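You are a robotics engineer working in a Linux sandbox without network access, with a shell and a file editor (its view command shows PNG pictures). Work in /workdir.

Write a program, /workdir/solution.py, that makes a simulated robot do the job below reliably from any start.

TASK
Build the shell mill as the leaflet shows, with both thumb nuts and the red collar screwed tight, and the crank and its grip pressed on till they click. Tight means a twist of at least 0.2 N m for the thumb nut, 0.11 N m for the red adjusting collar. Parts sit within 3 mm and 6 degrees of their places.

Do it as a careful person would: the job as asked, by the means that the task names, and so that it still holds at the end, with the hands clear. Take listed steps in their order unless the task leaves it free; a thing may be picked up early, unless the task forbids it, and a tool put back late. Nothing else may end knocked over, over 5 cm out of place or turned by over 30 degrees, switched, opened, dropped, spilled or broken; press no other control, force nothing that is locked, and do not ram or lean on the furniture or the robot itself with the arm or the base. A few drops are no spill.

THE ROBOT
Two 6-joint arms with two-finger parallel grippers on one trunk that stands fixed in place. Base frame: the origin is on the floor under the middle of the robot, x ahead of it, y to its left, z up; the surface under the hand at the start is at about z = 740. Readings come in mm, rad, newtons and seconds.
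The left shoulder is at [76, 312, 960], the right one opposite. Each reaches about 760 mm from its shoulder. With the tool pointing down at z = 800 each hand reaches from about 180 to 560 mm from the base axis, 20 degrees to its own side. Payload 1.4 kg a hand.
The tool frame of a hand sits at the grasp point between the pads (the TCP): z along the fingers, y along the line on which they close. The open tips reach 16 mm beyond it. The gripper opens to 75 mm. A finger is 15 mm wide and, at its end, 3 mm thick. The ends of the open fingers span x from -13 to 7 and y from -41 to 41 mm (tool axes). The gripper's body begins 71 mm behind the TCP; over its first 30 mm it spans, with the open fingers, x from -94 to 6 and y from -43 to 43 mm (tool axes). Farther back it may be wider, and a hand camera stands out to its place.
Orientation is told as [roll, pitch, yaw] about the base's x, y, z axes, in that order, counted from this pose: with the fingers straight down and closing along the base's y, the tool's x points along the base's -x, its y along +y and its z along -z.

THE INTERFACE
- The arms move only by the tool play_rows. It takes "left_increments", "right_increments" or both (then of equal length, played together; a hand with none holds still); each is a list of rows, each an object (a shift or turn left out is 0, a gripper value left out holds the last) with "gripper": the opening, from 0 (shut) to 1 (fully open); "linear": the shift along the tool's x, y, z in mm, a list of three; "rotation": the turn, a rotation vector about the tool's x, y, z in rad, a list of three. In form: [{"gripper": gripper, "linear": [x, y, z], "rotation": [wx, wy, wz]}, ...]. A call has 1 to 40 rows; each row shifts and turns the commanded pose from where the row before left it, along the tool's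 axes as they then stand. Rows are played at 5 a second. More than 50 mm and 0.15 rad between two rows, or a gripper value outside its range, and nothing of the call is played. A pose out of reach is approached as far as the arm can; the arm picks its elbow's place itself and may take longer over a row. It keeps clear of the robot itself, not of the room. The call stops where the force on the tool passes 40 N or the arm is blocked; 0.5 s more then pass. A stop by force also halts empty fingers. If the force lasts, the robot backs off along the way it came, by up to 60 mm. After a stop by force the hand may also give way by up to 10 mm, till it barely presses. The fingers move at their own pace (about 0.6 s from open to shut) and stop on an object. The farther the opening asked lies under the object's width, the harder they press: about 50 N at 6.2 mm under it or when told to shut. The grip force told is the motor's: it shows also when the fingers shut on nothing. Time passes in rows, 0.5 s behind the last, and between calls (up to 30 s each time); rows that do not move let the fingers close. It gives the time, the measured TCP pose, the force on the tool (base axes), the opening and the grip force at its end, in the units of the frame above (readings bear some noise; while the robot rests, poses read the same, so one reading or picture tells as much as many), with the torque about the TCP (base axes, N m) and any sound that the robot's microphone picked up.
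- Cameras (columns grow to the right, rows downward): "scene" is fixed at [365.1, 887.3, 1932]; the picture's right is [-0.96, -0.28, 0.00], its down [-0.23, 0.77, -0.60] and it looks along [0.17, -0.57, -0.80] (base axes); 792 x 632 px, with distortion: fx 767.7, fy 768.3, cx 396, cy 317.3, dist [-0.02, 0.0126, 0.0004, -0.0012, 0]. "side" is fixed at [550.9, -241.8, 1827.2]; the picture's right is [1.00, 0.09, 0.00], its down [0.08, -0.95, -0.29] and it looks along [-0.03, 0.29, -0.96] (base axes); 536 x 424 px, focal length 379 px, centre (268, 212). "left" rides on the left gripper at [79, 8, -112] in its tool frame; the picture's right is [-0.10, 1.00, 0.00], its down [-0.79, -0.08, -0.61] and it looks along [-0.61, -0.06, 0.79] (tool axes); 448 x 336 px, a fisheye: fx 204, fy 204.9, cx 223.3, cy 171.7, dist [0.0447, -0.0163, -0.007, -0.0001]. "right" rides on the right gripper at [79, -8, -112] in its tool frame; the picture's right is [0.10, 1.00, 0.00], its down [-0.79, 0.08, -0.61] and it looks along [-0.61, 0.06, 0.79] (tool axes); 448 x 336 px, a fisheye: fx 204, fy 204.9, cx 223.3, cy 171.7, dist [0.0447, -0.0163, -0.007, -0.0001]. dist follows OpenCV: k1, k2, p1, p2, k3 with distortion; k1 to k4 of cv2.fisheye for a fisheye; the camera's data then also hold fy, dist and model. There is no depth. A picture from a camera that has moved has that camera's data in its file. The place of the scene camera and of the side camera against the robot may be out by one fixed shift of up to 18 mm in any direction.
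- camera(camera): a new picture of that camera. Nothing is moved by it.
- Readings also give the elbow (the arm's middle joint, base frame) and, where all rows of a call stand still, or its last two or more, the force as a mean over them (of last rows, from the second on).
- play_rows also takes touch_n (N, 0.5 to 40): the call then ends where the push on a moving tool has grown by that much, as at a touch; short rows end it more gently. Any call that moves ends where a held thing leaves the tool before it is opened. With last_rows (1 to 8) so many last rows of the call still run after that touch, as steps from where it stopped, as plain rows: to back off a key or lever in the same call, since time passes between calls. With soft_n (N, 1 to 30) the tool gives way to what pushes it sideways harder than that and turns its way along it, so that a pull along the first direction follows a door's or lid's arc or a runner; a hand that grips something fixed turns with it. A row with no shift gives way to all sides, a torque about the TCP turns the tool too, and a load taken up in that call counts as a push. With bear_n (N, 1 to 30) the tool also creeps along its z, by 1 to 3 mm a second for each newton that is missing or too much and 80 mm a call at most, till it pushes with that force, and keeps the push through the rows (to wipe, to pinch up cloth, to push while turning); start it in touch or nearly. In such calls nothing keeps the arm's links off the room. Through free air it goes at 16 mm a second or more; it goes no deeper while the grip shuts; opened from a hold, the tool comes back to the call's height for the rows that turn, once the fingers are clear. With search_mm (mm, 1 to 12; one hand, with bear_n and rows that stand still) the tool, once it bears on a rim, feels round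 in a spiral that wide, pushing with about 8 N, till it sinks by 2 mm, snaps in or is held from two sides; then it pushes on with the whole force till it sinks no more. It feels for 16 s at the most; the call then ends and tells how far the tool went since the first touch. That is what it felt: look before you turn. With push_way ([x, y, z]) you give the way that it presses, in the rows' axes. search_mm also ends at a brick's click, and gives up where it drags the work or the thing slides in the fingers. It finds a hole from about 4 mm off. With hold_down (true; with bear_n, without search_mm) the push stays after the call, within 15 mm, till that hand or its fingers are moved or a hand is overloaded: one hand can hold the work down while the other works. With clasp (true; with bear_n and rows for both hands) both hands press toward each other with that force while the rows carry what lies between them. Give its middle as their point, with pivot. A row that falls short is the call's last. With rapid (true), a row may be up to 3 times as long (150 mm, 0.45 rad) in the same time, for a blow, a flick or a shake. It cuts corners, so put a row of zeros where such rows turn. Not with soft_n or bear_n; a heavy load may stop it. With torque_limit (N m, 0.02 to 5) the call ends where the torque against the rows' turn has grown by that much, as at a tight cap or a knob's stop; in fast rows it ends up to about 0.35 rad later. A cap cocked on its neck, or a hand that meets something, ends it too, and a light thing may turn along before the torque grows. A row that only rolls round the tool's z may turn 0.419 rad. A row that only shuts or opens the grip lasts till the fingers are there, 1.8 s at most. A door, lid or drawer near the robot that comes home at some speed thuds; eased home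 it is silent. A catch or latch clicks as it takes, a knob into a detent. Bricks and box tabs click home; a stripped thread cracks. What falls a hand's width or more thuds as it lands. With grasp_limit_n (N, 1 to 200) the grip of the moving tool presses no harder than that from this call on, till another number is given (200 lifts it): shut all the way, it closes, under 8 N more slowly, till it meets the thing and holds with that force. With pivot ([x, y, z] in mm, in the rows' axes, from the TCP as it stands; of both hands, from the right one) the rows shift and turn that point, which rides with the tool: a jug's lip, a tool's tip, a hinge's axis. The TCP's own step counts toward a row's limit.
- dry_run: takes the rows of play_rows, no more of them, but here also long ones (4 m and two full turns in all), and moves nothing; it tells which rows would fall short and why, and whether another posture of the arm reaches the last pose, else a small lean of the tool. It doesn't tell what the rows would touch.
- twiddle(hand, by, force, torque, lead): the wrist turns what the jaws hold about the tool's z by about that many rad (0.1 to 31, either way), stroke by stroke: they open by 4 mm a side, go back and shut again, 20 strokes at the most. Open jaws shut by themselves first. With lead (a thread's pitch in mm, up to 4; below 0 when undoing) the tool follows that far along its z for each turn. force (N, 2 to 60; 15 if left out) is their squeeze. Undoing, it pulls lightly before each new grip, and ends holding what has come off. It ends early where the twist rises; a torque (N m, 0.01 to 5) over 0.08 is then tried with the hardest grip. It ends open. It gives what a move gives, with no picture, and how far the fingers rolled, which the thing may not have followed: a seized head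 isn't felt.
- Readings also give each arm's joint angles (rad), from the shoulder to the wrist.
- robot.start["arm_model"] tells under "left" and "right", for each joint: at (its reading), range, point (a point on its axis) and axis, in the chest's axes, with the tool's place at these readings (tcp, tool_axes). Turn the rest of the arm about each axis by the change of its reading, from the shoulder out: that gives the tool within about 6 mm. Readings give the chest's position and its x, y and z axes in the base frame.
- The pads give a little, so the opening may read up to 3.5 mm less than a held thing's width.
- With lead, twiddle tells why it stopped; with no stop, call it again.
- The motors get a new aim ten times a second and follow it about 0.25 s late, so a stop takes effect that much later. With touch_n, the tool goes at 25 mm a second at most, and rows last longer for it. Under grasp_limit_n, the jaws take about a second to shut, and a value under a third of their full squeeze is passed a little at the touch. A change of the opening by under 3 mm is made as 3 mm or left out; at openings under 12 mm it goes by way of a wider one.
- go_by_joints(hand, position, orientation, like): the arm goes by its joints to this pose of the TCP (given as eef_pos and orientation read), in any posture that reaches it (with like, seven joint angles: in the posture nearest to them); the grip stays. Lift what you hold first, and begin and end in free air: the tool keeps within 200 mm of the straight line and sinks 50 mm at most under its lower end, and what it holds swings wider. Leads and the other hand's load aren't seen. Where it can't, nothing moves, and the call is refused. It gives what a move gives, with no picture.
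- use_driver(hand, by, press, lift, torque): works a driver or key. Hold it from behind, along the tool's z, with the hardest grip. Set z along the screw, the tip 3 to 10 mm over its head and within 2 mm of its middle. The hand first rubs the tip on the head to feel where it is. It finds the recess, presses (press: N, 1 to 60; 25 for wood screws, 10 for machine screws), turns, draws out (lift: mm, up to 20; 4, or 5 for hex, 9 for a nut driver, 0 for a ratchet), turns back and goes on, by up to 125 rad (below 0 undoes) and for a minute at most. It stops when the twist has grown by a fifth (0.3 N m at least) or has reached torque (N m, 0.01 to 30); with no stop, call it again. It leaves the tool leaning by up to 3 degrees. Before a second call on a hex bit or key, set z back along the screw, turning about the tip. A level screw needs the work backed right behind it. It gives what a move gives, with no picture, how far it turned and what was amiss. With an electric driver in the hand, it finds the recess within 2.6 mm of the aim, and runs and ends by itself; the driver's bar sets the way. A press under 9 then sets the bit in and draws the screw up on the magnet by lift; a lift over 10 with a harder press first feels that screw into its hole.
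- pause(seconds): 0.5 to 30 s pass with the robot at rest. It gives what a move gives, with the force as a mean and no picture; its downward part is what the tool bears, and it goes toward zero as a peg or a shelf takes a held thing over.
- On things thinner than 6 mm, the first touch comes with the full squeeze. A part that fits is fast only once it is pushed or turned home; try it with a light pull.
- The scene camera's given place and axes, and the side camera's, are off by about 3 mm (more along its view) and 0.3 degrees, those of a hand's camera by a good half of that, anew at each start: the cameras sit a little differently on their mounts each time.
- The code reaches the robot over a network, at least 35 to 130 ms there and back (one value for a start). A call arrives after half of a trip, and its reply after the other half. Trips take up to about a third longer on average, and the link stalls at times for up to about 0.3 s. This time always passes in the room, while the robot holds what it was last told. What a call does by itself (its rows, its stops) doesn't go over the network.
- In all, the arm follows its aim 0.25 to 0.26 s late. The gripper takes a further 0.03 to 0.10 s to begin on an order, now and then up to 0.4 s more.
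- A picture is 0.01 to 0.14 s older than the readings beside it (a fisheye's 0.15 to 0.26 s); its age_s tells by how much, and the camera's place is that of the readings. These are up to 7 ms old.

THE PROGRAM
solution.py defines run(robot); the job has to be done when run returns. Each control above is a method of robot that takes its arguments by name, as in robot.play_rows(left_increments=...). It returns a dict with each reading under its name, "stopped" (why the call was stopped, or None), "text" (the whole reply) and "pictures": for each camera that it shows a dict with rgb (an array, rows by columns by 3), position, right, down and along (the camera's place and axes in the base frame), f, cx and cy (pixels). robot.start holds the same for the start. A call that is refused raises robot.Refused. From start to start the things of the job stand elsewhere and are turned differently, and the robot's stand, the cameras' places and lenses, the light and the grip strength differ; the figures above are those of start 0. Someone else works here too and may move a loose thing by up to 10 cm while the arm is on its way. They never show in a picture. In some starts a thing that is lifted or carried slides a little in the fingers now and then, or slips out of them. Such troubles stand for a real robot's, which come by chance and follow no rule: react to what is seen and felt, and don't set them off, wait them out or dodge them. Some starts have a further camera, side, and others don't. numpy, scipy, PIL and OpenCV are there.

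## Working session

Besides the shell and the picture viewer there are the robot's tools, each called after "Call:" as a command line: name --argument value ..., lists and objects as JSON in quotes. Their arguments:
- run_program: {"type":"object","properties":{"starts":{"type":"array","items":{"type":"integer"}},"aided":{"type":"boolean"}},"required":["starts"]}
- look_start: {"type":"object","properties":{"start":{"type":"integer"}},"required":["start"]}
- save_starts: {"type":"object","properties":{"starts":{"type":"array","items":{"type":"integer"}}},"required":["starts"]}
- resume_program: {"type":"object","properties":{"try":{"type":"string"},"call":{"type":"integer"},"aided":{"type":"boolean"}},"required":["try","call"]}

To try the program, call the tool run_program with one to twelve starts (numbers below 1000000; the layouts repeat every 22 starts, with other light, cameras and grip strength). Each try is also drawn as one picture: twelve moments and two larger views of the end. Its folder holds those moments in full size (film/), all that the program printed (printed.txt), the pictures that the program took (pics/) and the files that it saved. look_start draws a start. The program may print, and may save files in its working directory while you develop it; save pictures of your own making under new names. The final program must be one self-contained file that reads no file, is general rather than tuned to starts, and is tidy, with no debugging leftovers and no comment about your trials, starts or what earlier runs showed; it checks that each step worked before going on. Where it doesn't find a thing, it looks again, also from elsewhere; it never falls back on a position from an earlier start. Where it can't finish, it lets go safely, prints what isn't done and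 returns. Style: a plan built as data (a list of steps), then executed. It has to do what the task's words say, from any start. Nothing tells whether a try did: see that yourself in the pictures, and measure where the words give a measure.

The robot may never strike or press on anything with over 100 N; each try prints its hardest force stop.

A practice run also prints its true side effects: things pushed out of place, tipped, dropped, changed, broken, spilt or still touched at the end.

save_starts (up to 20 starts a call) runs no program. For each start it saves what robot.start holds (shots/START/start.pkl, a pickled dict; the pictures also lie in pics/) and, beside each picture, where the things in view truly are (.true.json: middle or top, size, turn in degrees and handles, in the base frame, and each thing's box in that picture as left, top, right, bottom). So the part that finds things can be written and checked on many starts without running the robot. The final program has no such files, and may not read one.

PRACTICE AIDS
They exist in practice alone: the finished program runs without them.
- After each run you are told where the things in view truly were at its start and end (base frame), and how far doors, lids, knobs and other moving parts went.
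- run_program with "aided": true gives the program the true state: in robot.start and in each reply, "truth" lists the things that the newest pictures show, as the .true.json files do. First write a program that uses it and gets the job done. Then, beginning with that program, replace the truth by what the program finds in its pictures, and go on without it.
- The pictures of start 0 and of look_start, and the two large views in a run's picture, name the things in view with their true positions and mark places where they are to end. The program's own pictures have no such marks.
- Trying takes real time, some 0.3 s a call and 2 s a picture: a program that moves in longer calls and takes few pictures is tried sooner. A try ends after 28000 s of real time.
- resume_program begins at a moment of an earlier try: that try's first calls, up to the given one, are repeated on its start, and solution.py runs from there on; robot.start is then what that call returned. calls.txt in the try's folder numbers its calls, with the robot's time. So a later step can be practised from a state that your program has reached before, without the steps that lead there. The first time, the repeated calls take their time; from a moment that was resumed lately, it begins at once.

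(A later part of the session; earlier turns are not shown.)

```bash
cd /workdir && cat src/arm.py src/plan.py
```

```text
# ---------------------------------------------------------------- driving an arm

FULL_GAP, FULL_SQUEEZE = 75.0, 200
PADS = (0.0, 0.0, 9.0)
TREMOR, LONGEST_LEAD = 0.45, 235.0
STIFFNESS = np.array([80.0, 80.0, 80.0, 10.0, 10.0, 10.0])
# How far a joint stays behind its aim: expected values and spreads (rad, rad per N m, kg).
LAGS = {
    "friction": ([0.003, 0.005, 0.005, 0.008, 0.008, 0.006], [0.0015, 0.003, 0.003, 0.004, 0.004, 0.003]),
    "loaded friction": ([0, 0.0013, 0.0013, 0.005, 0.005, 0], [0, 0.0004, 0.0004, 0.002, 0.002, 0]),
    "droop": ([0] * 6, [0.001, 0.002, 0.002, 0.004, 0.003, 0.003]),
    "loaded droop": ([0] * 6, 0.04 / STIFFNESS),
    "load": ([0], [0]),
}


class Setback(Exception):
    """A step went otherwise than planned."""


def read_pose(reply, hand):
    return pose(Rotation.from_euler("xyz", reply[hand + "_orientation"]).as_matrix() @ DOWN_POSE,
                reply[hand + "_eef_pos"])


class Lag:
    """Learns how far each soft joint stays behind its aim, and the anchor: the pose that the rows count from."""

    def __init__(self):
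        self.values, doubt = (np.concatenate(column).astype(float) for column in zip(*LAGS.values()))
        self.belief = Belief()
        self.slot = self.belief.enrol(self, doubt)
        self.anchor = Body(self.belief, "anchor", None)

    def nudge(self, change):
        self.values += change

    @staticmethod
    def terms(hand, joints, ways):
        """What the values are multiplied by, for each row and joint."""
        torques = gravity_torques(hand, joints, 0.0)
        own = [factor[..., None] * np.eye(6) for factor in (ways, ways * abs(torques), np.ones_like(ways), torques)]
        return np.concatenate([*own, ((torques - gravity_torques(hand, joints, 1.0)) / STIFFNESS)[..., None]], -1)

    def learn(self, terms, levers, point, short, runs):
        """Takes in how far the joints fell short after their runs; levers tell how they move a point of the hand."""
        shares = np.linalg.pinv(levers)
        link = self.belief.widen(self.slot, terms) - shares @ self.anchor.motion(point)
        tremor = TREMOR * shares[:, 3:]
        doubt = np.repeat([0.001, 0.002], 3) + 0.4 * norm(tremor) + 0.02 * (abs(runs) < 0.001 + 2 * norm(tremor))
        noise = tremor @ tremor.T + np.diag(doubt ** 2)
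        self.belief.loosen(slice(12, 18), np.array(LAGS["droop"][1]) * 0.2 * math.sqrt(min(norm(runs), 1.0)))
        surprise = short @ np.linalg.solve(link @ self.belief.cov @ link.T + noise, short)
        weight = np.linalg.inv(noise) / max(1.0, surprise / 15)
        self.belief.fuse(link, weight, weight @ short)

    def take_load(self, mass):
        self.values[-1] = mass
        self.belief.loosen(slice(24, 25), np.array([0.3 * mass]), keep=0.0)


class Arm(ArmModel):
    """Moves the true hand by aiming each soft joint past its friction and its load."""

    def __init__(self, world, name):
        self.world, self.reply, reading = world, world.robot.start, read_pose(world.robot.start, name)
        self.lens = View(name, self.reply["pictures"][name])
        super().__init__(world.belief, name, reading, inverse(reading) @ self.lens.told)
        self.home = joints_for(name, pose(attitude(0.25 * SIDE[name], 0.35), (310, 430 * SIDE[name], 1020)))
        self.fingers = [Body(world.belief, "finger", FINGER) for _ in range(2)]
        self.lag, self.clicks, self.holding_gap = Lag(), 0, 0.0
        self.count_from(self.reply, 0.1)
        self.note_gap()

    @property
    def aim(self):
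        return self.lag.anchor.pose @ self.played

    def count_from(self, reply, doubt):
        """Takes note that the robot has set the aim to about where the hand is read."""
        self.lag.anchor.put(read_pose(reply, self.name), tilt=2 * doubt, yaw=2 * doubt, level=6 * doubt, height=6 * doubt)
        self.played = pose()

    def note_gap(self):
        self.gap = self.reply[self.name + "_finger_gap"]
        for finger, side in zip(self.fingers, (-1, 1)):
            finger.holder, finger.local = self, pose(np.diag([1, side, 1]), [0, side * self.gap / 2, 0])

    def hand_at(self, tool):
        """The shapes of the hand, each with its pose."""
        return [(finger.shape, tool @ finger.local) for finger in self.fingers] + [(PALM.shape, tool)]

    def rows_through(self, aims, rapid):
        rows = []
        for aim in aims:
            step = inverse(self.aim) @ aim
            size = max(norm(step[:3, 3]) / 49, norm(turn_vector(step)) / 0.148) / (3 if rapid else 1)
            for goal in between(self.aim, aim, 1 + int(size)):
                step = inverse(self.aim) @ goal
                linear, rotation = step[:3, 3].round(1), turn_vector(step).round(4)
                self.played = self.played @ pose(turn(rotation), linear)
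                rows.append({"linear": linear.tolist(), "rotation": rotation.tolist()})
        return rows

    def play(self, rows, path=(), gap=None, **options):
        """Sets the jaws' gap if one is given, then plays rows and takes in the readings."""
        if gap is not None:
            rows = [{"gripper": float(np.clip(gap / FULL_GAP, 0, 1))}] + rows
        for first in range(0, len(rows), 40):
            reply = self.reply = self.world.robot.play_rows(**{self.name + "_increments": rows[first:first + 40]}, **options)
            self.clicks += bool(re.search("heard.*(snap|click)", reply["text"]))
            halt = reply["stopped"] or next((line for line in reply["text"].splitlines() if "out of reach" in line), None)
            if halt:
                self.count_from(reply, 2.5)
                if reply["stopped"]:
                    self.world.other(self).count_from(reply, 0.3)
                break
        self.note_gap()
        self.moved(np.vstack([*(() if halt else path), self.motors_at(read_pose(reply, self.name))]))
        if self.held and self.gap < 0.7 * self.holding_gap:
            halt = f"the {self.held.name} has slipped out of the jaws"
            self.held.put(None)
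            self.hold(None)
            self.set_gap(self.holding_gap + 5)
        if halt:
            raise Setback(halt)

    def motors_at(self, reading):
        coarse = np.delete(self.reply[self.name + "_joint angles"], 2)
        fine = joints_for(self.name, reading)
        return fine if np.all(abs(fine - coarse) < 0.2) else coarse

    def follow(self, joints, efforts=None, free=True, **options):
        """Goes through joint angles, one a row; free tells that nothing touches.

        efforts are the twist (N m) and the force (N) that the hand is to exert in each row."""
        if np.isnan(joints).any():
            raise Setback(f"the {self.name} hand can't reach that far")
        slack = self.slack_along(joints - self.joints + self.motors)
        motors = joints - self.bend(joints - self.error["offset"], slack)
        runs = [np.zeros(6)]
        for step in np.diff(np.vstack([self.motors, motors]), axis=0):
            runs.append(np.where(runs[-1] * step < 0, np.clip(runs[-1], -0.002, 0.002), runs[-1]) + step)
        terms = Lag.terms(self.name, joints, np.clip(np.array(runs[1:]) / 0.002, -1, 1))
        points, axes, tool = self.frames(joints[-1])
        aims, levers = motors + terms @ self.lag.values, spin(axes, points, apply(tool, PADS))
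        if efforts is not None:
            aims = np.clip(aims + efforts * np.repeat([1, 1e-3], 3) @ levers / STIFFNESS, JOINT_LOW, JOINT_HIGH)
        self.play(self.rows_through(tool_for(self.name, aims), options.get("rapid")), motors[:-1], **options)
        if free and efforts is None:
            TRACE.append((self.name, self.held and self.held.name, terms[-1], aims[-1] - self.motors, motors[-1] - self.motors, runs[-1], 0, levers, len(joints), NC[0]))  #DEV
            self.lag.learn(terms[-1], levers, apply(tool, PADS), motors[-1] - self.motors, runs[-1])

    def arrive(self, joints, **options):
        """Goes through joint angles and slows down before the last."""
        before = joints[-2] if len(joints) > 1 else self.joints
        if abs(joints[-1] - before).max() > 0.025:
            joints = np.vstack([joints[:-1], before + np.outer([0.6, 0.9, 1.0], joints[-1] - before)])
        self.follow(joints, **options)

    def glide(self, goal, pace=8.0, **options):
        """Moves the hand along a straight line, pace millimetres a row."""
        step = inverse(self.tool) @ goal
        count = 1 + int(max(norm(step[:3, 3]), 150 * norm(turn_vector(step))) / pace)
        self.arrive(self.joints_at(between(self.tool, goal, count)), **options)

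    def exert(self, tool, shares, twist=(0.0, 0.0, 0.0), force=(0.0, 0.0, 0.0)):
        """Keeps to a pose and exerts in each row a share of a twist and a force."""
        self.follow(np.tile(self.joints_at(tool), (len(shares), 1)), np.outer(shares, [*twist, *force]), rapid=True)

    def might(self, joints):
        """How hard the hand can push down (N) before the arm counts as blocked or the wrist's aim meets its end."""
        points, axes, tool = self.frames(joints)
        levers = np.cross(tool[..., None, :3, 3] - points, axes)[..., 2]
        give = 1e-3 * levers / STIFFNESS
        spare = (JOINT_HIGH + self.error["offset"] - joints)[..., 3]
        return np.minimum(LONGEST_LEAD / dot(levers, give), spare / np.maximum(give[..., 3], 1e-6))

    def hold(self, body):
        self.held, self.holding_gap = body, self.gap
        self.lag.take_load(self.load)

    def set_gap(self, gap, **options):
        self.play([], gap=gap, **options)

# ---------------------------------------------------------------- keeping clear, paths and viewpoints

PLATFORM = np.array([160.0, 435.0, 840.0])
AMPLE = 25.0
LINK_RADII = np.array([12, 12, 12, 17, 36, 42, 42, 45, 36, 36, 36, 45], float)
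HAND_RADII = np.array([14, 25, 36, 40] * 2, float)


def link_balls(hand, points, axes, tool):
    """Centres of the balls that cover the camera on its bar, the wrist and the forearm."""
    y = 8.0 * SIDE[hand]
    near = apply(tool, [(10, y / 2, -120), (35, y, -120), (60, y, -120), (84, y, -118), (-44, 0, -120), (-44, 0, -165)])
    elbow, wrist = points[..., 2:3, :], points[..., 3:4, :]
    motor = points[..., 4:5, :] + 50 * SIDE[hand] * axes[..., 4:5, :]
    return np.concatenate([near, motor, wrist + (elbow - wrist) * np.linspace(0, 1, 5)[:, None]], -2)


def hand_distance(points, gap):
    """How far points in the tool's frame lie from the fingers and the palm."""
    beside = np.column_stack([points[:, 0], abs(points[:, 1]) - gap / 2, points[:, 2]])
    return np.minimum(FINGER.shape.distance(beside), PALM.solids[0].distance(points) - 3)


def strain(arm, joints):
    """A cost that grows as joints near their ends or the arm nears its full length."""
    motors = joints - arm.error["offset"]
    spare = np.minimum(np.minimum(motors - JOINT_LOW, JOINT_HIGH - motors).min(-1), 1.35 - abs(motors[..., 4] - 1.57))
    spare = np.minimum(spare - 0.07, motors[..., 2] - FORE_ANGLE - 0.3)
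    return np.where(spare > 0, 2 * np.clip(1 - spare / 0.35, 0, 1) ** 2, np.inf)


class Space:
    """What one arm has to keep clear of, as things stand now."""

    def __init__(self, world, arm, skip=(), other_joints=None):
        self.world, self.arm, other = world, arm, world.other(arm)
        self.held = arm.held if arm.held not in skip else None
        points = np.vstack([apply(body.pose, body.shape.skin) for body in world.things
                            if body not in skip and body is not arm.held])
        cells = (points // 14) @ [1.0, 1e3, 1e6]
        self.points = points[np.argsort(cells)]
        _, self.firsts, self.counts = np.unique(np.sort(cells), return_index=True, return_counts=True)
        self.centres = (self.points[self.firsts] // 14 + 0.5) * 14
        self.tree = KDTree(points)
        hand = [(x, s * (other.gap / 2 + y), z) for s in (-1, 1)
                for x, y, z in ((0, 0, 5), (-12, 3, -18), (-25, 12, -55), (-65, 12, -72))]
        frames = other.frames(np.array([other.joints] if other_joints is None else other_joints))
        self.other = np.hstack([link_balls(other.name, *frames), apply(frames[2], hand)]).reshape(-1, 3)
        self.other_radii = np.resize(np.append(LINK_RADII, HAND_RADII), len(self.other))

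    def link_room(self, joints):
        """The room round the camera and the arm's links, less the margin that they need."""
        arm = self.arm
        balls = link_balls(arm.name, *arm.frames(joints))
        room = (np.minimum(self.tree.query(balls, distance_upper_bound=80)[0], self.world.open_air(balls) + 3) - LINK_RADII - 5).min(1)
        points, axes, tool = frames_for(arm.name, joints - arm.error["offset"])
        ends = np.concatenate([link_balls(arm.name, points, axes, tool)[:, 3:8], tool[:, None, :3, 3]], 1)
        sizes = np.append(LINK_RADII[3:8], 30.0)
        platform = norm(np.maximum(np.where([False, True, False], abs(ends), ends) - PLATFORM, 0)) - sizes - 12
        upper = points[:, 1:2] + (points[:, 2:3] - points[:, 1:2]) * np.linspace(-0.25, 1, 6)[:, None]
        own = norm(ends[:, :, None] - upper[:, None]).min(2) - sizes - 55
        apart = (cdist(balls.reshape(-1, 3), self.other) - self.other_radii).min(1).reshape(len(balls), -1) - LINK_RADII - 10
        return np.column_stack([room, platform, own, apart]).min(1)

    def floor_room(self, tools, gaps):
        """The room under the fingers."""
        skin = apply(tools, FINGER_RIM)
        spread = (tools[:, :3, 1] * np.reshape(gaps, (-1, 1)) / 2)[:, None] + tools[:, None, :3, 1] * FINGER_RIM[:, 1:2]
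        middle = skin - tools[:, None, :3, 1] * FINGER_RIM[:, 1:2]
        return np.minimum(self.world.open_air(middle + spread), self.world.open_air(middle - spread)).min(1)

    def nearest(self, frames, middle, radius, distance, enough):
        """For each frame, the least distance(points in the frame, its index) of any obstacle point."""
        back, room = inverse(frames), np.full(len(frames), enough)
        index, cell = np.nonzero(cdist(apply(frames, [middle])[:, 0], self.centres) < radius + enough + 12)

        def measure(points):
            return distance(np.einsum("nij,nj->ni", back[index, :3, :3], points) + back[index, :3, 3], index)

        close = measure(self.centres[cell]) < enough + 12
        counts = self.counts[cell[close]]
        index = np.repeat(index[close], counts)
        members = np.repeat(self.firsts[cell[close]] - np.cumsum(counts) + counts, counts) + np.arange(counts.sum())
        np.minimum.at(room, index, measure(self.points[members]))
        return room

    def room(self, joints, gaps, enough=AMPLE, floor_worth=1.0):
        """The least room round the arm, the hand and what it holds, at each set of joint angles."""
        tools, gaps = self.arm.frames(joints)[2], np.broadcast_to(gaps, len(joints))
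        apart = hand_distance(apply(inverse(tools), self.other).reshape(-1, 3), np.repeat(gaps, len(self.other)))
        rooms = [self.link_room(joints), self.floor_room(tools, gaps) * floor_worth,
                 (apart.reshape(len(tools), -1) - self.other_radii).min(1) - 5,
                 self.nearest(tools, (-40, 0, -55), 100, lambda points, index: hand_distance(points, gaps[index]), enough)]
        if self.held:
            shape, places = self.held.shape, tools @ self.held.local
            rooms += [self.world.open_air(apply(places, shape.skin[::3])).min(1),
                      self.nearest(places, shape.middle, shape.radius, lambda points, _: shape.distance(points), enough)]
        return np.nanmin(rooms, 0)

    def line(self, start, end, pace):
        """Joint angles from start to end that move the hand about pace millimetres each."""
        probes = apply(self.arm.frames(np.linspace(start, end, 5))[2], [(0, 0, 10), (80, 0, -115), (-44, 0, -170)])
        length = max(norm(np.diff(probes, axis=0)).sum(0).max(), 250 * abs(end - start).max())
        return np.linspace(start, end, 2 + int(length / pace))[1:]

    def detours(self, joints):
        """Poses higher up and nearer the shoulder than this one, as joint angles, the nearest first."""
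        tool = self.arm.frames(joints)[2]
        inward = unit((SHOULDER[self.arm.name] - tool[:3, 3]) * [1, 1, 0])
        shifts = [UP * up + inward * back for up, back in ((40, 0), (0, 60), (90, 0), (50, 70), (150, 20), (110, 90), (40, 140),
                                                           (215, 30), (190, 110), (250, 90), (130, 190), (250, 190))]
        options = self.arm.joints_at(shifted(tool, np.array(shifts)))
        return [joints, *options[strain(self.arm, options) < np.inf]]

    def path(self, goal, pace, margin):
        """Joint angles for each row of a way to the goal's joint angles that keeps a margin of room, or None."""
        start, gap = self.arm.joints, self.arm.gap
        ends = self.room(np.array([start, goal]), gap)
        tips = self.arm.frames(np.array([start, goal]))[2][:, :3, 3]
        verdicts = {}

        def clear(a, b):
            key = a.tobytes() + b.tobytes()
            if key not in verdicts:
                joints = self.line(a, b, 14.0)
                needed = np.minimum((ends - 2 + 0.1 * cdist(self.arm.frames(joints)[2][:, :3, 3], tips)).min(1), margin)
                verdicts[key] = np.all(self.room(joints, gap, margin + 1.0) > needed)
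            return verdicts[key]

        middles = [[]] + [[joints_for(self.arm.name, pose(attitude(0.0, 0.6), (x, y * SIDE[self.arm.name], 1030)))]
                          for x, y in ((380, 300), (400, 150))]
        routes = [[start, a, *middle, b, goal] for a in self.detours(start) for b in self.detours(goal) for middle in middles]
        for route in sorted(routes, key=lambda route: norm(np.diff(route, axis=0)).sum()):
            legs = [(a, b) for a, b in zip(route, route[1:]) if a is not b]
            if all(clear(a, b) for a, b in legs[:1] + legs[:0:-1]):
                return np.vstack([self.line(a, b, pace) for a, b in legs])
        return None

    def viewpoints(self, points, cost, subject=None):
        """Clear joint angles from which the camera shows the points, the best by cost(eye - points) first."""
        arm, point = self.arm, points.mean(0)
        away = point - SHOULDER[arm.name]
        bearing, rise, distance, aside, dip = (grid.ravel() for grid in np.meshgrid(
            math.atan2(away[1], away[0]) + np.arange(-90, 91, 15) * DEGREE, np.arange(5, 80, 12) * DEGREE,
            [130.0, 155.0, 185.0, 225.0, 280.0, 340.0], [-0.6, 0.0, 0.6], [0.0, 0.27, 0.52]))
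        offsets = distance[:, None] * swung(-swung(*np.eye(3)[:2], bearing)[0], UP, rise)[0]
        rotations = attitude(bearing + aside + 0.1 * SIDE[arm.name], 0.913 - rise + dip)
        tools = pose(rotations, point + offsets - rotations @ arm.mount[:3, 3])
        joints = arm.joints_at(tools)
        costs = cost(offsets) + 0.3 * strain(arm, joints) + 0.3 * abs(aside) + 0.1 * abs(joints[:, 5])
        costs = np.where((aside == 0) & (dip == 0), np.inf, costs + self.world.whims(len(costs)))
        order = np.argsort(costs)[:np.isfinite(costs).sum()]
        clear = (index for batch in np.array_split(order, len(order) // 60 + 1) if len(batch)
                 for index in batch[self.room(joints[batch], arm.gap) > 20])
        blockers = [(body.shape, body.pose) for body in self.world.things if body is not subject and not body.holder]
        blockers += self.world.other(arm).hand_at(self.world.other(arm).tool)

        def total(index):
            camera = tools[index] @ arm.mount
            shown = arm.lens.shows(arm.lens.pixels(apply(inverse(camera), points)), 20)
            return costs[index] - 4 * np.mean(shown & unhidden(camera[:3, 3], points, blockers + arm.hand_at(tools[index])))

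        return joints[sorted(itertools.islice(clear, 60), key=total)]


# ---------------------------------------------------------------- choosing grasps

PITCHES = np.union1d(np.arange(-180, 180, 10), np.arange(-35, 70, 10)) * DEGREE
SPARE_GAP = 14.0


class Grasps:
    """All the ways to hold a kind of part; those that differ only by a likeness of the part share a family."""

    def __init__(self, kind):
        rows = [(bite, tool) for bite in kind.bites for tool in bite.tools(
            *(grid.ravel() for grid in np.meshgrid(np.radians(bite.headings), PITCHES)))]
        self.bites, self.tools = [bite for bite, _ in rows], np.array([tool for _, tool in rows])
        self.widths, self.costs = np.array([(bite.width, bite.cost) for bite in self.bites]).T
        marks = (kind.likenesses[:, None] @ self.tools).reshape(-1, len(rows), 16) @ np.sqrt(np.arange(2.5, 18))
        _, firsts, self.family = np.unique(marks.min(0).round(6), return_index=True, return_inverse=True)
        rooms = np.array([hand_distance(apply(inverse(self.tools[index]), kind.shape.skin), self.widths[index] + 3).min()
                          for index in firsts])
        self.costs[rooms[self.family] < 1.2] = np.inf

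    def by_family(self, costs):
        least = np.full(self.family.max() + 1, np.inf)
        np.minimum.at(least, self.family, costs)
        return least


@cache
def grasps_of(kind):
    return Grasps(kind)


@dataclass(eq=False)
class Stop:
    """A pose in which a part is taken or left, the way to it, from how far off it may slide there, and the push it needs."""
    place: np.ndarray
    way: np.ndarray
    slack: float = 0.0
    push: float = 0.0
    cost: float = 0.0


@dataclass
class Move:
    """One pick and place: the tool in the part's frame, the part's next pose, and how far short of it to let go."""
    arm: Arm
    bite: Bite
    grasp: np.ndarray
    place: np.ndarray
    short: float
    last: bool


class Router:
    """Finds the cheapest chain of picks and places that brings a part to one of some goals."""

    def __init__(self, world, body):
        self.world, self.body, self.grasps = world, body, grasps_of(body.kind)
        self.spaces = [Space(world, arm, [body], [world.other(arm).home]) for arm in world.arms.values()]
        self.costs, self.tables, self.shorts = {}, {}, {}

    def rough_costs(self, stop):
        """Rates each arm's grasps at a stop by reach alone."""
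        tools = stop.place @ self.grasps.tools
        tried = np.flatnonzero(np.isfinite(self.grasps.costs) & (tools[:, 2, 2] < 0.2) & (abs(tools[:, 2, 1]) < 0.75))
        self.costs[stop] = np.full((2, len(tools)), np.inf)
        for costs, space in zip(self.costs[stop], self.spaces):
            there, before = (space.arm.joints_at(shifted(tools[tried], share * stop.way)) for share in (0, 1))
            twist = 0.3 * (there[:, 4] - 1.57) ** 2 + 0.1 * there[:, 5] ** 2
            total = strain(space.arm, there) + strain(space.arm, before) + np.nan_to_num(twist)
            if stop.push:
                total += np.fmax(stop.push - space.arm.might(there), 0)
            costs[tried] = total + self.grasps.costs[tried] + stop.cost + self.world.whims(len(tried))
        self.tables[stop] = np.concatenate([self.grasps.by_family(costs) for costs in self.costs[stop]]) + 0.8

    def exact_costs(self, stop):
        """Adds what the lack of room round each grasp costs, and finds how near the stop each one gets."""
        length = norm(stop.way)
        offs = np.array([off for off in (0, 3, 6, 10, 16, 23, 31, 40, 50, 70, 100) if off < length] + [length])
        offs = offs if stop.slack else np.append(offs[:-1:3], length)
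        self.shorts[stop] = np.zeros_like(self.costs[stop])
        skin = self.body.shape.skin[::1 + len(self.body.shape.skin) // 400]
        for costs, shorts, space in zip(self.costs[stop], self.shorts[stop], self.spaces):
            tried = np.flatnonzero(np.isfinite(costs))
            for batch in np.array_split(tried, len(tried) // 30 + 1) if len(tried) else ():
                tools = shifted((stop.place @ self.grasps.tools[batch])[:, None], np.outer(offs, stop.way / length)).reshape(-1, 4, 4)
                gaps = np.repeat(np.minimum(self.grasps.widths[batch] + SPARE_GAP, FULL_GAP), len(offs))
                room = space.room(space.arm.joints_at(tools), gaps, 10.0, floor_worth=3.0)
                if not stop.slack:
                    own = hand_distance(apply(inverse(tools) @ stop.place, skin).reshape(-1, 3), np.repeat(gaps, len(skin)))
                    room = np.minimum(room, 3 * own.reshape(len(tools), -1).min(1))
                room = np.minimum.accumulate(room.reshape(len(batch), -1)[:, ::-1], 1)[:, ::-1]
                extra = np.where((room > 2.0) & (offs <= stop.slack), 6 / np.maximum(room, 1) - 0.6 + offs / 8, np.inf)
                costs[batch] += extra.min(1)
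                shorts[batch] = offs[extra.argmin(1)]
        self.tables[stop] = np.concatenate([self.grasps.by_family(costs) for costs in self.costs[stop]])

    def chain(self, layers):
        """The cost of the best chain through one stop of each layer, its stops, and the holds between them."""
        reached, trail = np.zeros(len(layers[0])), []
        tables = [np.array([self.tables[stop] for stop in layer]) for layer in layers]
        for before, after in zip(tables, tables[1:]):
            taken = reached[:, None] + before
            left = taken.min(0) + after
            reached = left.min(1)
            trail.append((left.argmin(1), taken.argmin(0)))
        index, holds = [reached.argmin()], []
        for hold_for, stop_for in reversed(trail):
            holds.insert(0, hold_for[index[0]])
            index.insert(0, stop_for[holds[0]])
        return reached.min(), [layer[k] for layer, k in zip(layers, index)], holds

    def checked_chain(self, layers):
        for stop in itertools.chain(*layers):
            if stop not in self.tables:
                self.rough_costs(stop)
        for _ in range(25):
            cost, stops, holds = self.chain(layers)
            unchecked = [stop for stop in (stops[0], *stops[::-1]) if stop not in self.shorts]
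            if cost == np.inf or not unchecked:
                return cost + 4 * len(holds), stops, holds
            self.exact_costs(unchecked[0])
        return np.inf, [], []

    def first_move(self, start, goals, halts):
        """The first move of the best chain; halts() gives the stops where the part may be put down on the way."""
        best = self.checked_chain([[start], goals])
        between_stops = halts() if best[0] > 13 else []
        for count in (1, 2, 3):
            if between_stops and best[0] > 6 + 7 * count:
                best = min(best, self.checked_chain([[start], *[between_stops] * count, goals]), key=lambda each: each[0])
        cost, stops, holds = best
        if cost == np.inf:
            raise Setback(f"no grasp brings the {self.body.name} to its place")
        side, family = divmod(holds[0], len(self.tables[start]) // 2)
        take, leave = (np.where(self.grasps.family == family, self.costs[stop][side], np.inf).argmin() for stop in stops[:2])
        place = stops[1].place @ self.grasps.tools[leave] @ inverse(self.grasps.tools[take])
        print(f"  route {self.body.name} cost {cost:.1f} n {len(holds)} checked {len(self.shorts)}")  #DEV
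        return Move(self.spaces[side].arm, self.grasps.bites[take], self.grasps.tools[take], place,
                    self.shorts[stops[1]][side, leave], len(holds) == 1)
```

```bash
cd /workdir && cat src/job.py src/run.py
```

```text
# ---------------------------------------------------------------- looking and handling

SURVEY = ((-165, 75), (-165, 230), (-165, 400), (20, 400), (20, 230), (105, 20))
SURE_FIND = 0.45


def lean_of(place):
    return math.acos(np.clip(place[2, 2], -1, 1)) / DEGREE


class Bench(World):
    """Moves the arms about the bench, finds the parts, picks them up and puts them down."""

    def travel(self, arm, goals):
        """Goes by a clear way to the first of the goals (joint angles) that has one."""
        for margin, goal in itertools.product((18, 10, 5, 2), goals):
            pace = min(4 + 2 * margin, 25 if arm.held else 40)
            path = Space(self, arm).path(goal, pace, margin) if np.isfinite(goal).all() else None
            if path is not None:
                arm.arrive(path)
                return
        raise Setback(f"the {arm.name} arm finds no clear way")

    def park(self, arm):
        if abs(arm.joints - arm.home).max() > 0.15:
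            self.travel(arm, [arm.home])

    def view(self, arm, points, cost, subject=None):
        """Looks at points from the best place that the arm's camera can get to."""
        self.park(self.other(arm))
        self.travel(arm, Space(self, arm).viewpoints(np.array(points), cost, subject)[:6])
        return self.look(arm.name, skip=[subject])

    def nearer_arm(self, point):
        return min(self.arms.values(), key=lambda arm: norm(point - SHOULDER[arm.name]))

    def get_bearings(self):
        """Finds the mill, and learns from a few looks at it how each arm differs from its readings."""
        fixed = [name for name in self.cameras if name not in self.arms]
        for name in (*fixed, *self.arms):
            fit, place = self.find_mill(self.snap(name))
            if fit > 0.5:
                break
        else:
            raise Setback("the mill's base isn't to be seen")
        self.mill.put(place)
        self.plank.put(place)
        for name, spot in HOLDERS.items():
            self.parts[name].put(place @ pose(position=spot), tilt=1.0, level=0.5, height=0.1)
        for arm in self.arms.values():
            arm.arrive(Space(self, arm).line(arm.joints, arm.home, 40.0))
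        for name in fixed:
            self.look(name)
        for arm in self.arms.values():
            back = unit((SHOULDER[arm.name] - self.mill.middle) * [1, 1, 0])
            for swing, reach, rise in ((0.0, 250, 250), (-0.4, 170, 190), (0.35, 230, 120)):
                wish = yawed(swing * SIDE[arm.name]) @ back * reach + UP * rise
                view = self.view(arm, [self.mill.middle], lambda offsets: norm(offsets - wish) / 50, self.plank)
                self.lock([view], arm.fingers)
            arm.set_gap(0.0)

    def overview(self, arm, point, swing=0.0):
        """A view of a point on the bench, taken from high enough to pass over anything that lies there."""
        wish = yawed(swing) @ unit((SHOULDER[arm.name] - point) * [1, 1, 0]) * 110 + UP * 250
        x, y, _ = apply(inverse(self.mill.pose), point)
        if x > PLATE[1, 0] and abs(y) < PLATE[1, 1]:
            wish = yawed(swing / 2) @ [-30, SIDE[arm.name] * 200, 230]
        return self.view(arm, [point], lambda offsets: norm(offsets - wish) / 50 + 10 * (offsets[:, 2] < 205))

    def survey(self):
        return [self.overview(arm, apply(self.mill.pose, [x, SIDE[arm.name] * y, 0]))
                for arm in reversed(self.arms.values()) for x, y in SURVEY]

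    def close_ups(self, body, count):
        """Near views of a part from directions that differ well."""
        arm, views = self.nearer_arm(body.middle), []
        points = apply(body.pose, body.shape.skin[::1 + len(body.shape.skin) // 20])
        if arm.gap > 5:
            arm.set_gap(0.0)

        def cost(offsets):
            alike = sum(np.exp(4 * (unit(offsets) @ unit(view.pose[:3, 3] - body.middle) - 1)) for view in views)
            return abs(norm(offsets) - 100 - 1.5 * body.shape.radius) / 50 + 3 * alike - unit(offsets)[:, 2]

        for _ in range(count):
            views.append(self.view(arm, points, cost, body))
        return views

    def find_parts(self, bodies, views):
        """Finds parts in views, and looks closer at those that are unclear or don't stand upright."""
        studied = {}
        for _ in range(4):
            for body in bodies:
                body.put(None)
            Finder(self, views).find(bodies)
            print("found", *(f"{b.name}:{b.score:.2f}" + (f"(t{lean_of(b.pose):.0f})" if b.known and lean_of(b.pose) > 2 else "") for b in bodies))  #DEV
            bodies = [body for body in bodies if not body.known or body.score < SURE_FIND or lean_of(body.pose) > 8]
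            fresh = [body for body in bodies if body.known and norm(body.middle - studied.get(body, np.inf)) > 25]
            if not fresh:
                break
            for body in sorted(fresh, key=lambda body: -body.middle[1]):
                studied[body] = body.middle
                views = views + self.close_ups(body, 3)

    def take_stock(self):
        views = self.survey()
        self.leaflet = Finder(self, views).leaflet()
        self.find_parts([body for body in self.parts.values() if not body.known], views)

    def prepare(self):
        self.get_bearings()
        self.take_stock()

    def unsettle(self):
        for arm in self.arms.values():
            arm.unsettle(self.mill.middle)

    def seek(self, body):
        """Finds a part that isn't where it was believed to be: first near there, then all over the bench."""
        body.put(None)
        views = []
        if body.last_seen is not None:
            point = np.append(body.last_seen[:2], self.mill.pose[2, 3])
            views = [self.overview(self.nearer_arm(point), point, swing) for swing in (-0.8, 0.8)]
            self.find_parts([body], views)
        if not body.known or body.score < SURE_FIND:
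            body.put(None)
            self.find_parts([body], views + self.survey())
        if not body.known:
            raise Setback(f"the {body.name} isn't to be seen")

    def confirm(self, body):
        """Makes sure by a near view where a loose part lies."""
        for least in (0.3, 0.18):
            if not body.known:
                self.seek(body)
            views = self.close_ups(body, 1)
            body.doubt(level=1.0, yaw=2.0)
            body.score = self.lock(views, [body])[body]
            print("  confirm", body.name, round(body.score, 2))  #DEV
            if body.score > least:
                return
            body.put(None)
        raise Setback(f"the {body.name} isn't where it seemed to be")

    def free_spots(self, body, keep_clear=()):
        """The roomiest spots of the board for a part, and a tree of all that is in the way on it."""
        radius, spots = body.shape.radius, []
        others = np.vstack([apply(thing.pose, thing.shape.skin) for thing in self.things if thing is not body] + list(keep_clear))
        grid = apply(self.mill.pose, lattice(BOARD[0] + radius + 4, BOARD[1] - radius - 4, 10).reshape(-1, 3))
        tree = KDTree(others[:, :2])
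        merit = np.minimum(tree.query(grid[:, :2])[0] - radius, 70) - 0.02 * norm(grid - body.middle)
        while len(spots) < 12 and merit.max() > -30:
            spots.append(grid[merit.argmax()])
            merit[norm(grid - spots[-1]) < 70] = -np.inf
        return spots, tree

    def halts(self, body, rests, keep_clear=()):
        """Stops on free spots of the board."""
        (spots, tree), shape, stops = self.free_spots(body, keep_clear), body.shape, []
        for spot, rest in itertools.product(spots, rests):
            repeats = body.kind.repeats if abs(rest[2, 2]) > 0.99 else 1
            for yaw in np.radians(np.arange(0, 360 / repeats, 30) if repeats else [0]):
                place = pose(yawed(yaw) @ rest, spot) @ pose(position=-shape.middle)
                skin = apply(place, shape.skin)
                if tree.query(skin[::3, :2])[0].min() > 10:
                    stops.append(Stop(shifted(place, UP * (spot[2] - skin[:, 2].min())), UP * 30, cost=lean_of(place) / 180))
        return stops

    def reach_for(self, arm, body, grasp, width):
        """Brings the open jaws round a part from above."""
        self.park(self.other(arm))
        arm.set_gap(width + SPARE_GAP)
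        tips = apply(body.pose @ grasp, FINGER_RIM)[:, 2].min()
        over = min(apply(body.pose, body.shape.skin)[:, 2].max() - tips, 90) + 12
        self.travel(arm, [arm.joints_at(shifted(body.pose @ grasp, UP * over))])
        for height, pace in ((8, 8.0), (0, 3.0)):
            support = self.lock([self.look(arm.name, skip=[body])], [body])[body]
            print(f"  hover {support:.2f}")  #DEV
            if support < 0.35 * min(body.score, 0.6):
                raise Setback(f"the {body.name} has been moved")
            arm.glide(shifted(body.pose @ grasp, UP * height), pace)
        for _ in range(2):
            miss = (inverse(body.pose @ grasp) @ arm.tool)[:3, 3]
            print("  grasp miss", arm.tool[:3, :3] @ miss)  #DEV
            if norm(miss[::2]) < 1.5:
                break
            arm.glide(body.pose @ grasp, pace=3.0)

    def grip(self, arm, body, grasp, bite):
        """Shuts the jaws, which centre the part and turn it square to themselves."""
        arm.set_gap(0.0, grasp_limit_n=FULL_SQUEEZE)
        print("  gap", arm.gap, bite.width, arm.reply[arm.name + "_finger_force"])  #DEV
        if not -min(4.5, 0.7 * bite.width) < arm.gap - bite.width < 2:
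            raise Setback(f"the jaws didn't close on the {body.name} as planned")
        body.hand_to(arm)
        arm.hold(body)
        flat = len(bite.headings) < 3
        self.belief.loosen(body.slot, np.array([0.05, 0.012, 0.05 * flat + 0.01, 0.4, 3.0, 0.4]))
        point, across = apply(body.local, bite.point), (body.local @ grasp)[:3, 1]
        link = np.hstack([spin(np.eye(3), apply(body.local, body.pivot), point), slide(np.eye(3))])
        axes = np.eye(3)[::2] if flat else unit(np.cross(body.local[:3, 2], [0, 1, 0]))[None]
        self.belief.measure(self.belief.widen(body.slot, np.vstack([link[4], axes @ link[:3]])),
                            [-point[1], *axes @ np.cross(across, [0, 1, 0])], [0.3] + [0.01] * len(axes))

    def take(self, body, move):
        self.reach_for(move.arm, body, move.grasp, move.bite.width)
        self.grip(move.arm, body, move.grasp, move.bite)

    def track(self, arm, views):
        """Finds how the held part sits in the jaws, also if it has slid."""
        body = arm.held
        for shift, angle in ((0.5, 0.015), (5.0, 0.17)):
            before = body.local
            self.belief.loosen(body.slot, np.array([angle / 5, angle, angle / 5, shift, shift / 10, shift]))
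            support = self.lock(views, [body])[body]
            slid = norm(apply(body.local, body.pivot) - apply(before, body.pivot))
            swing = norm(turn_vector(inverse(before) @ body.local))
            print(f"  track {support:.2f} slid {slid:.1f} {swing / DEGREE:.1f}" + " WIDE" * (shift > 1))  #DEV
            if support > SUPPORTED and slid < 1.5 and swing < 0.03:
                break

    def steer(self, arm, place, **options):
        arm.glide(place @ inverse(arm.held.local), **options)

    def carry(self, arm, place):
        self.travel(arm, [arm.joints_at(place @ inverse(arm.held.local))])

    def let_go(self, arm, way):
        """Opens the jaws and draws the hand away."""
        arm.held.hand_to(None)
        arm.hold(None)
        arm.glide(shifted(arm.tool, way), gap=arm.gap + SPARE_GAP)

    def put_down(self, arm, place):
        body = arm.held
        self.carry(arm, shifted(place, UP * 25))
        self.track(arm, [self.look(arm.name)])
        self.steer(arm, shifted(place, UP * 6))
        self.steer(arm, shifted(place, -UP), pace=2.0, free=False)
        self.let_go(arm, UP * 35)
        body.put(place, level=2.5, yaw=5.0, tilt=0.3 + lean_of(place) / 30, height=0.3)
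        self.look(arm.name)

    def set_aside(self, arm):
        """Puts the held part down on a free spot, as nearly upright as the hold allows."""
        body, space = arm.held, Space(self, arm, [arm.held])
        spots, tree = self.free_spots(body)
        headings, pitches = (grid.ravel() * DEGREE for grid in np.meshgrid(range(-90, 91, 15), range(-30, 90, 2)))
        places = pose(attitude(headings, pitches) @ body.local[:3, :3]) @ pose(position=-body.pivot)
        skin = body.shape.skin[ConvexHull(body.shape.skin).vertices]
        places = shifted(places, -UP * apply(places, skin)[..., 2].min(1, keepdims=True))
        places = shifted(places, np.array(spots)[:, None]).reshape(-1, 4, 4)
        joints = [arm.joints_at(shifted(places, UP * height) @ inverse(body.local)) for height in (0, 35)]
        costs = strain(arm, joints[0]) + strain(arm, joints[1]) + 10 * np.arccos(np.clip(places[:, 2, 2], -1, 1))
        for index in np.argsort(costs)[:np.isfinite(costs).sum()][:400]:
            lift = max(0.0, 2 - space.floor_room(arm.frames(joints[0][[index]])[2], arm.gap)[0])
            if (lift < 8 and tree.query(apply(places[index], skin)[:, :2])[0].min() > 10
                    and space.room(joints[0][[index]], arm.gap + SPARE_GAP, floor_worth=np.nan)[0] > 5):
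                return self.put_down(arm, shifted(places[index], UP * lift))
        raise Setback(f"there is no place to put the {body.name} down")

    def headroom(self, body, place):
        """How far a part has to rise from a pose to be clear of all that stands under it or reaches through it."""
        others = np.vstack([apply(thing.pose, thing.shape.skin) for thing in self.things if thing is not body])
        own = apply(place, [body.pivot, *body.shape.skin])
        under = KDTree(own[:, :2]).query(others[:, :2], distance_upper_bound=8)[0] < 8
        return others[under, 2].max(initial=0.0) + 14 - own[:, 2].min()

    def fetch(self, body, goals, keep_clear=()):
        """Takes a part in a hold that suits one of the goals, putting it down on the way if need be."""
        for _ in range(6):
            self.confirm(body)
            rests = [rest for rest in body.kind.rests if rest[2, 2] > body.pose[2, 2] - 0.25]
            start = Stop(body.pose, UP * max(32.0, self.headroom(body, body.pose)))
            move = Router(self, body).first_move(start, goals, lambda: self.halts(body, rests, keep_clear))
            self.take(body, move)
            move.arm.glide(shifted(move.arm.tool, start.way))
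            self.track(move.arm, [self.look(move.arm.name)])
            if move.last:
                return move
            self.put_down(move.arm, move.place)
        raise Setback(f"the {body.name} can't be turned the right way")

    def clear_way(self, body, places):
        """Moves the other loose parts out of the room that a part takes up in these poses."""
        swept = apply(places, body.shape.skin).reshape(-1, 3)
        for part in self.parts.values():
            if part is not body and part.known and KDTree(swept).query(apply(part.pose, part.shape.skin))[0].min() < 12:
                move = self.fetch(part, self.halts(part, part.kind.rests[:1], [swept]), [swept])
                self.put_down(move.arm, move.place)
        return swept

    def free_hands(self):
        """Puts down what is still held and parks the arms."""
        for arm in sorted(self.arms.values(), key=lambda arm: (bool(arm.held), arm.gap)):
            if arm.held:
                self.track(arm, [self.look(arm.name)])
                self.set_aside(arm)
            elif arm.gap > 2:
                arm.set_gap(arm.gap + SPARE_GAP / 2)
            self.park(arm)


# ---------------------------------------------------------------- the plan

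SPINDLE_SEAT = (0, 0, 61.3)
ON_SPINDLE = Gate("spindle", (0, 0, 146))
ON_STUDS = Gate("base", (0, 0, STUD_TOP))
LEFT_STUD, RIGHT_STUD = (Gate("base", (0, side * STUD_Y, STUD_TOP)) for side in (1, -1))
ATTEMPTS = 5

PLAN = [
    Step("slide", "drawer", (-18.5, 0, 7.5), [Gate("base", (-107, 0, 12.5), 1.4)], travel=55),
    Step("lower", "foot", (0, 0, 58), [Gate("base", (0, 0, 68))], slack=6),
    Step("lower", "spindle", SPINDLE_SEAT, [Gate("foot", (0, 0, 20), 1.5)], slack=3),
    Step("lower", "sweeper", (0, 0, 82), [ON_SPINDLE], slack=50),
    Step("lower", "cone", (0, 0, 94), [ON_SPINDLE], slack=50),
    Step("lower", "worm", (0, 0, 118), [ON_SPINDLE], slack=50),
    Step("lower", "housing", (0, 0, 68), [ON_STUDS], slack=50),
    Step("lower", "ring", (0, 0, 94), [Gate("housing", (0, 0, 32), 1.5)], slack=10),
    Step("lower", "hopper", (0, 0, 120), [Gate("base", (0, 0, STUD_TOP - 29))], slack=10),
    Step("lower", "guard", (0, 0, 143.5), [ON_SPINDLE], slack=30),
    Step("lower", "bridge", (0, 0, 160), [Gate("spindle", (0, 0, 146), 3.0), ON_STUDS], slack=10),
    Step("lower", "top", (0, 0, 166), [ON_SPINDLE, Gate("bridge", (0, 0, 20))], slack=6),
    Step("screw", "left nut", (0, STUD_Y, 170), [LEFT_STUD], travel=8, lead=1.25),
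    Step("screw", "right nut", (0, -STUD_Y, 170), [RIGHT_STUD], travel=8, lead=1.25, twist=0.2),
    Step("screw", "left nut", (0, STUD_Y, 170), [LEFT_STUD], travel=8, lead=1.25, twist=0.2),
    Step("screw", "collar", (0, 0, 172), [Gate("bridge", (0, 0, 29))], travel=4.5, lead=1.75, twist=0.11),
    Step("press", "crank", (0, 0, 196.5), [Gate("collar", (0, 0, 35))], travel=2.5),
    Step("lower", "brush", (*CUP, 8), [Gate("base", (*CUP, 29))], slack=6),
    Step("press", "grip", (0, -73.5, 202), [Gate("crank", (0, -73.5, 22))], travel=3),
]


def persevere(fitter, action, remedy):
    """Tries an action, and after each setback a remedy and then the action again; tells if it worked."""
    for fitter.setbacks in range(ATTEMPTS):
        try:
            if fitter.setbacks:
                remedy()
            action()
            return True
        except (Setback, ValueError, fitter.robot.Refused) as trouble:
            print("Setback:", trouble)
            trouble_log(fitter)  #DEV
    return False


def run(robot):
    fitter, left = Fitter(robot, dict.fromkeys(step.part for step in PLAN)), list(PLAN)
    if persevere(fitter, fitter.prepare, lambda: None):
        while left and persevere(fitter, lambda: fitter.perform(left[0]), lambda: fitter.recover(left[0])):
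            left.pop(0)
        persevere(fitter, fitter.free_hands, lambda: None)
    print("Not done: " + ", ".join(f"{step.skill} the {step.part}" for step in left) if left else "The mill is built.")
```

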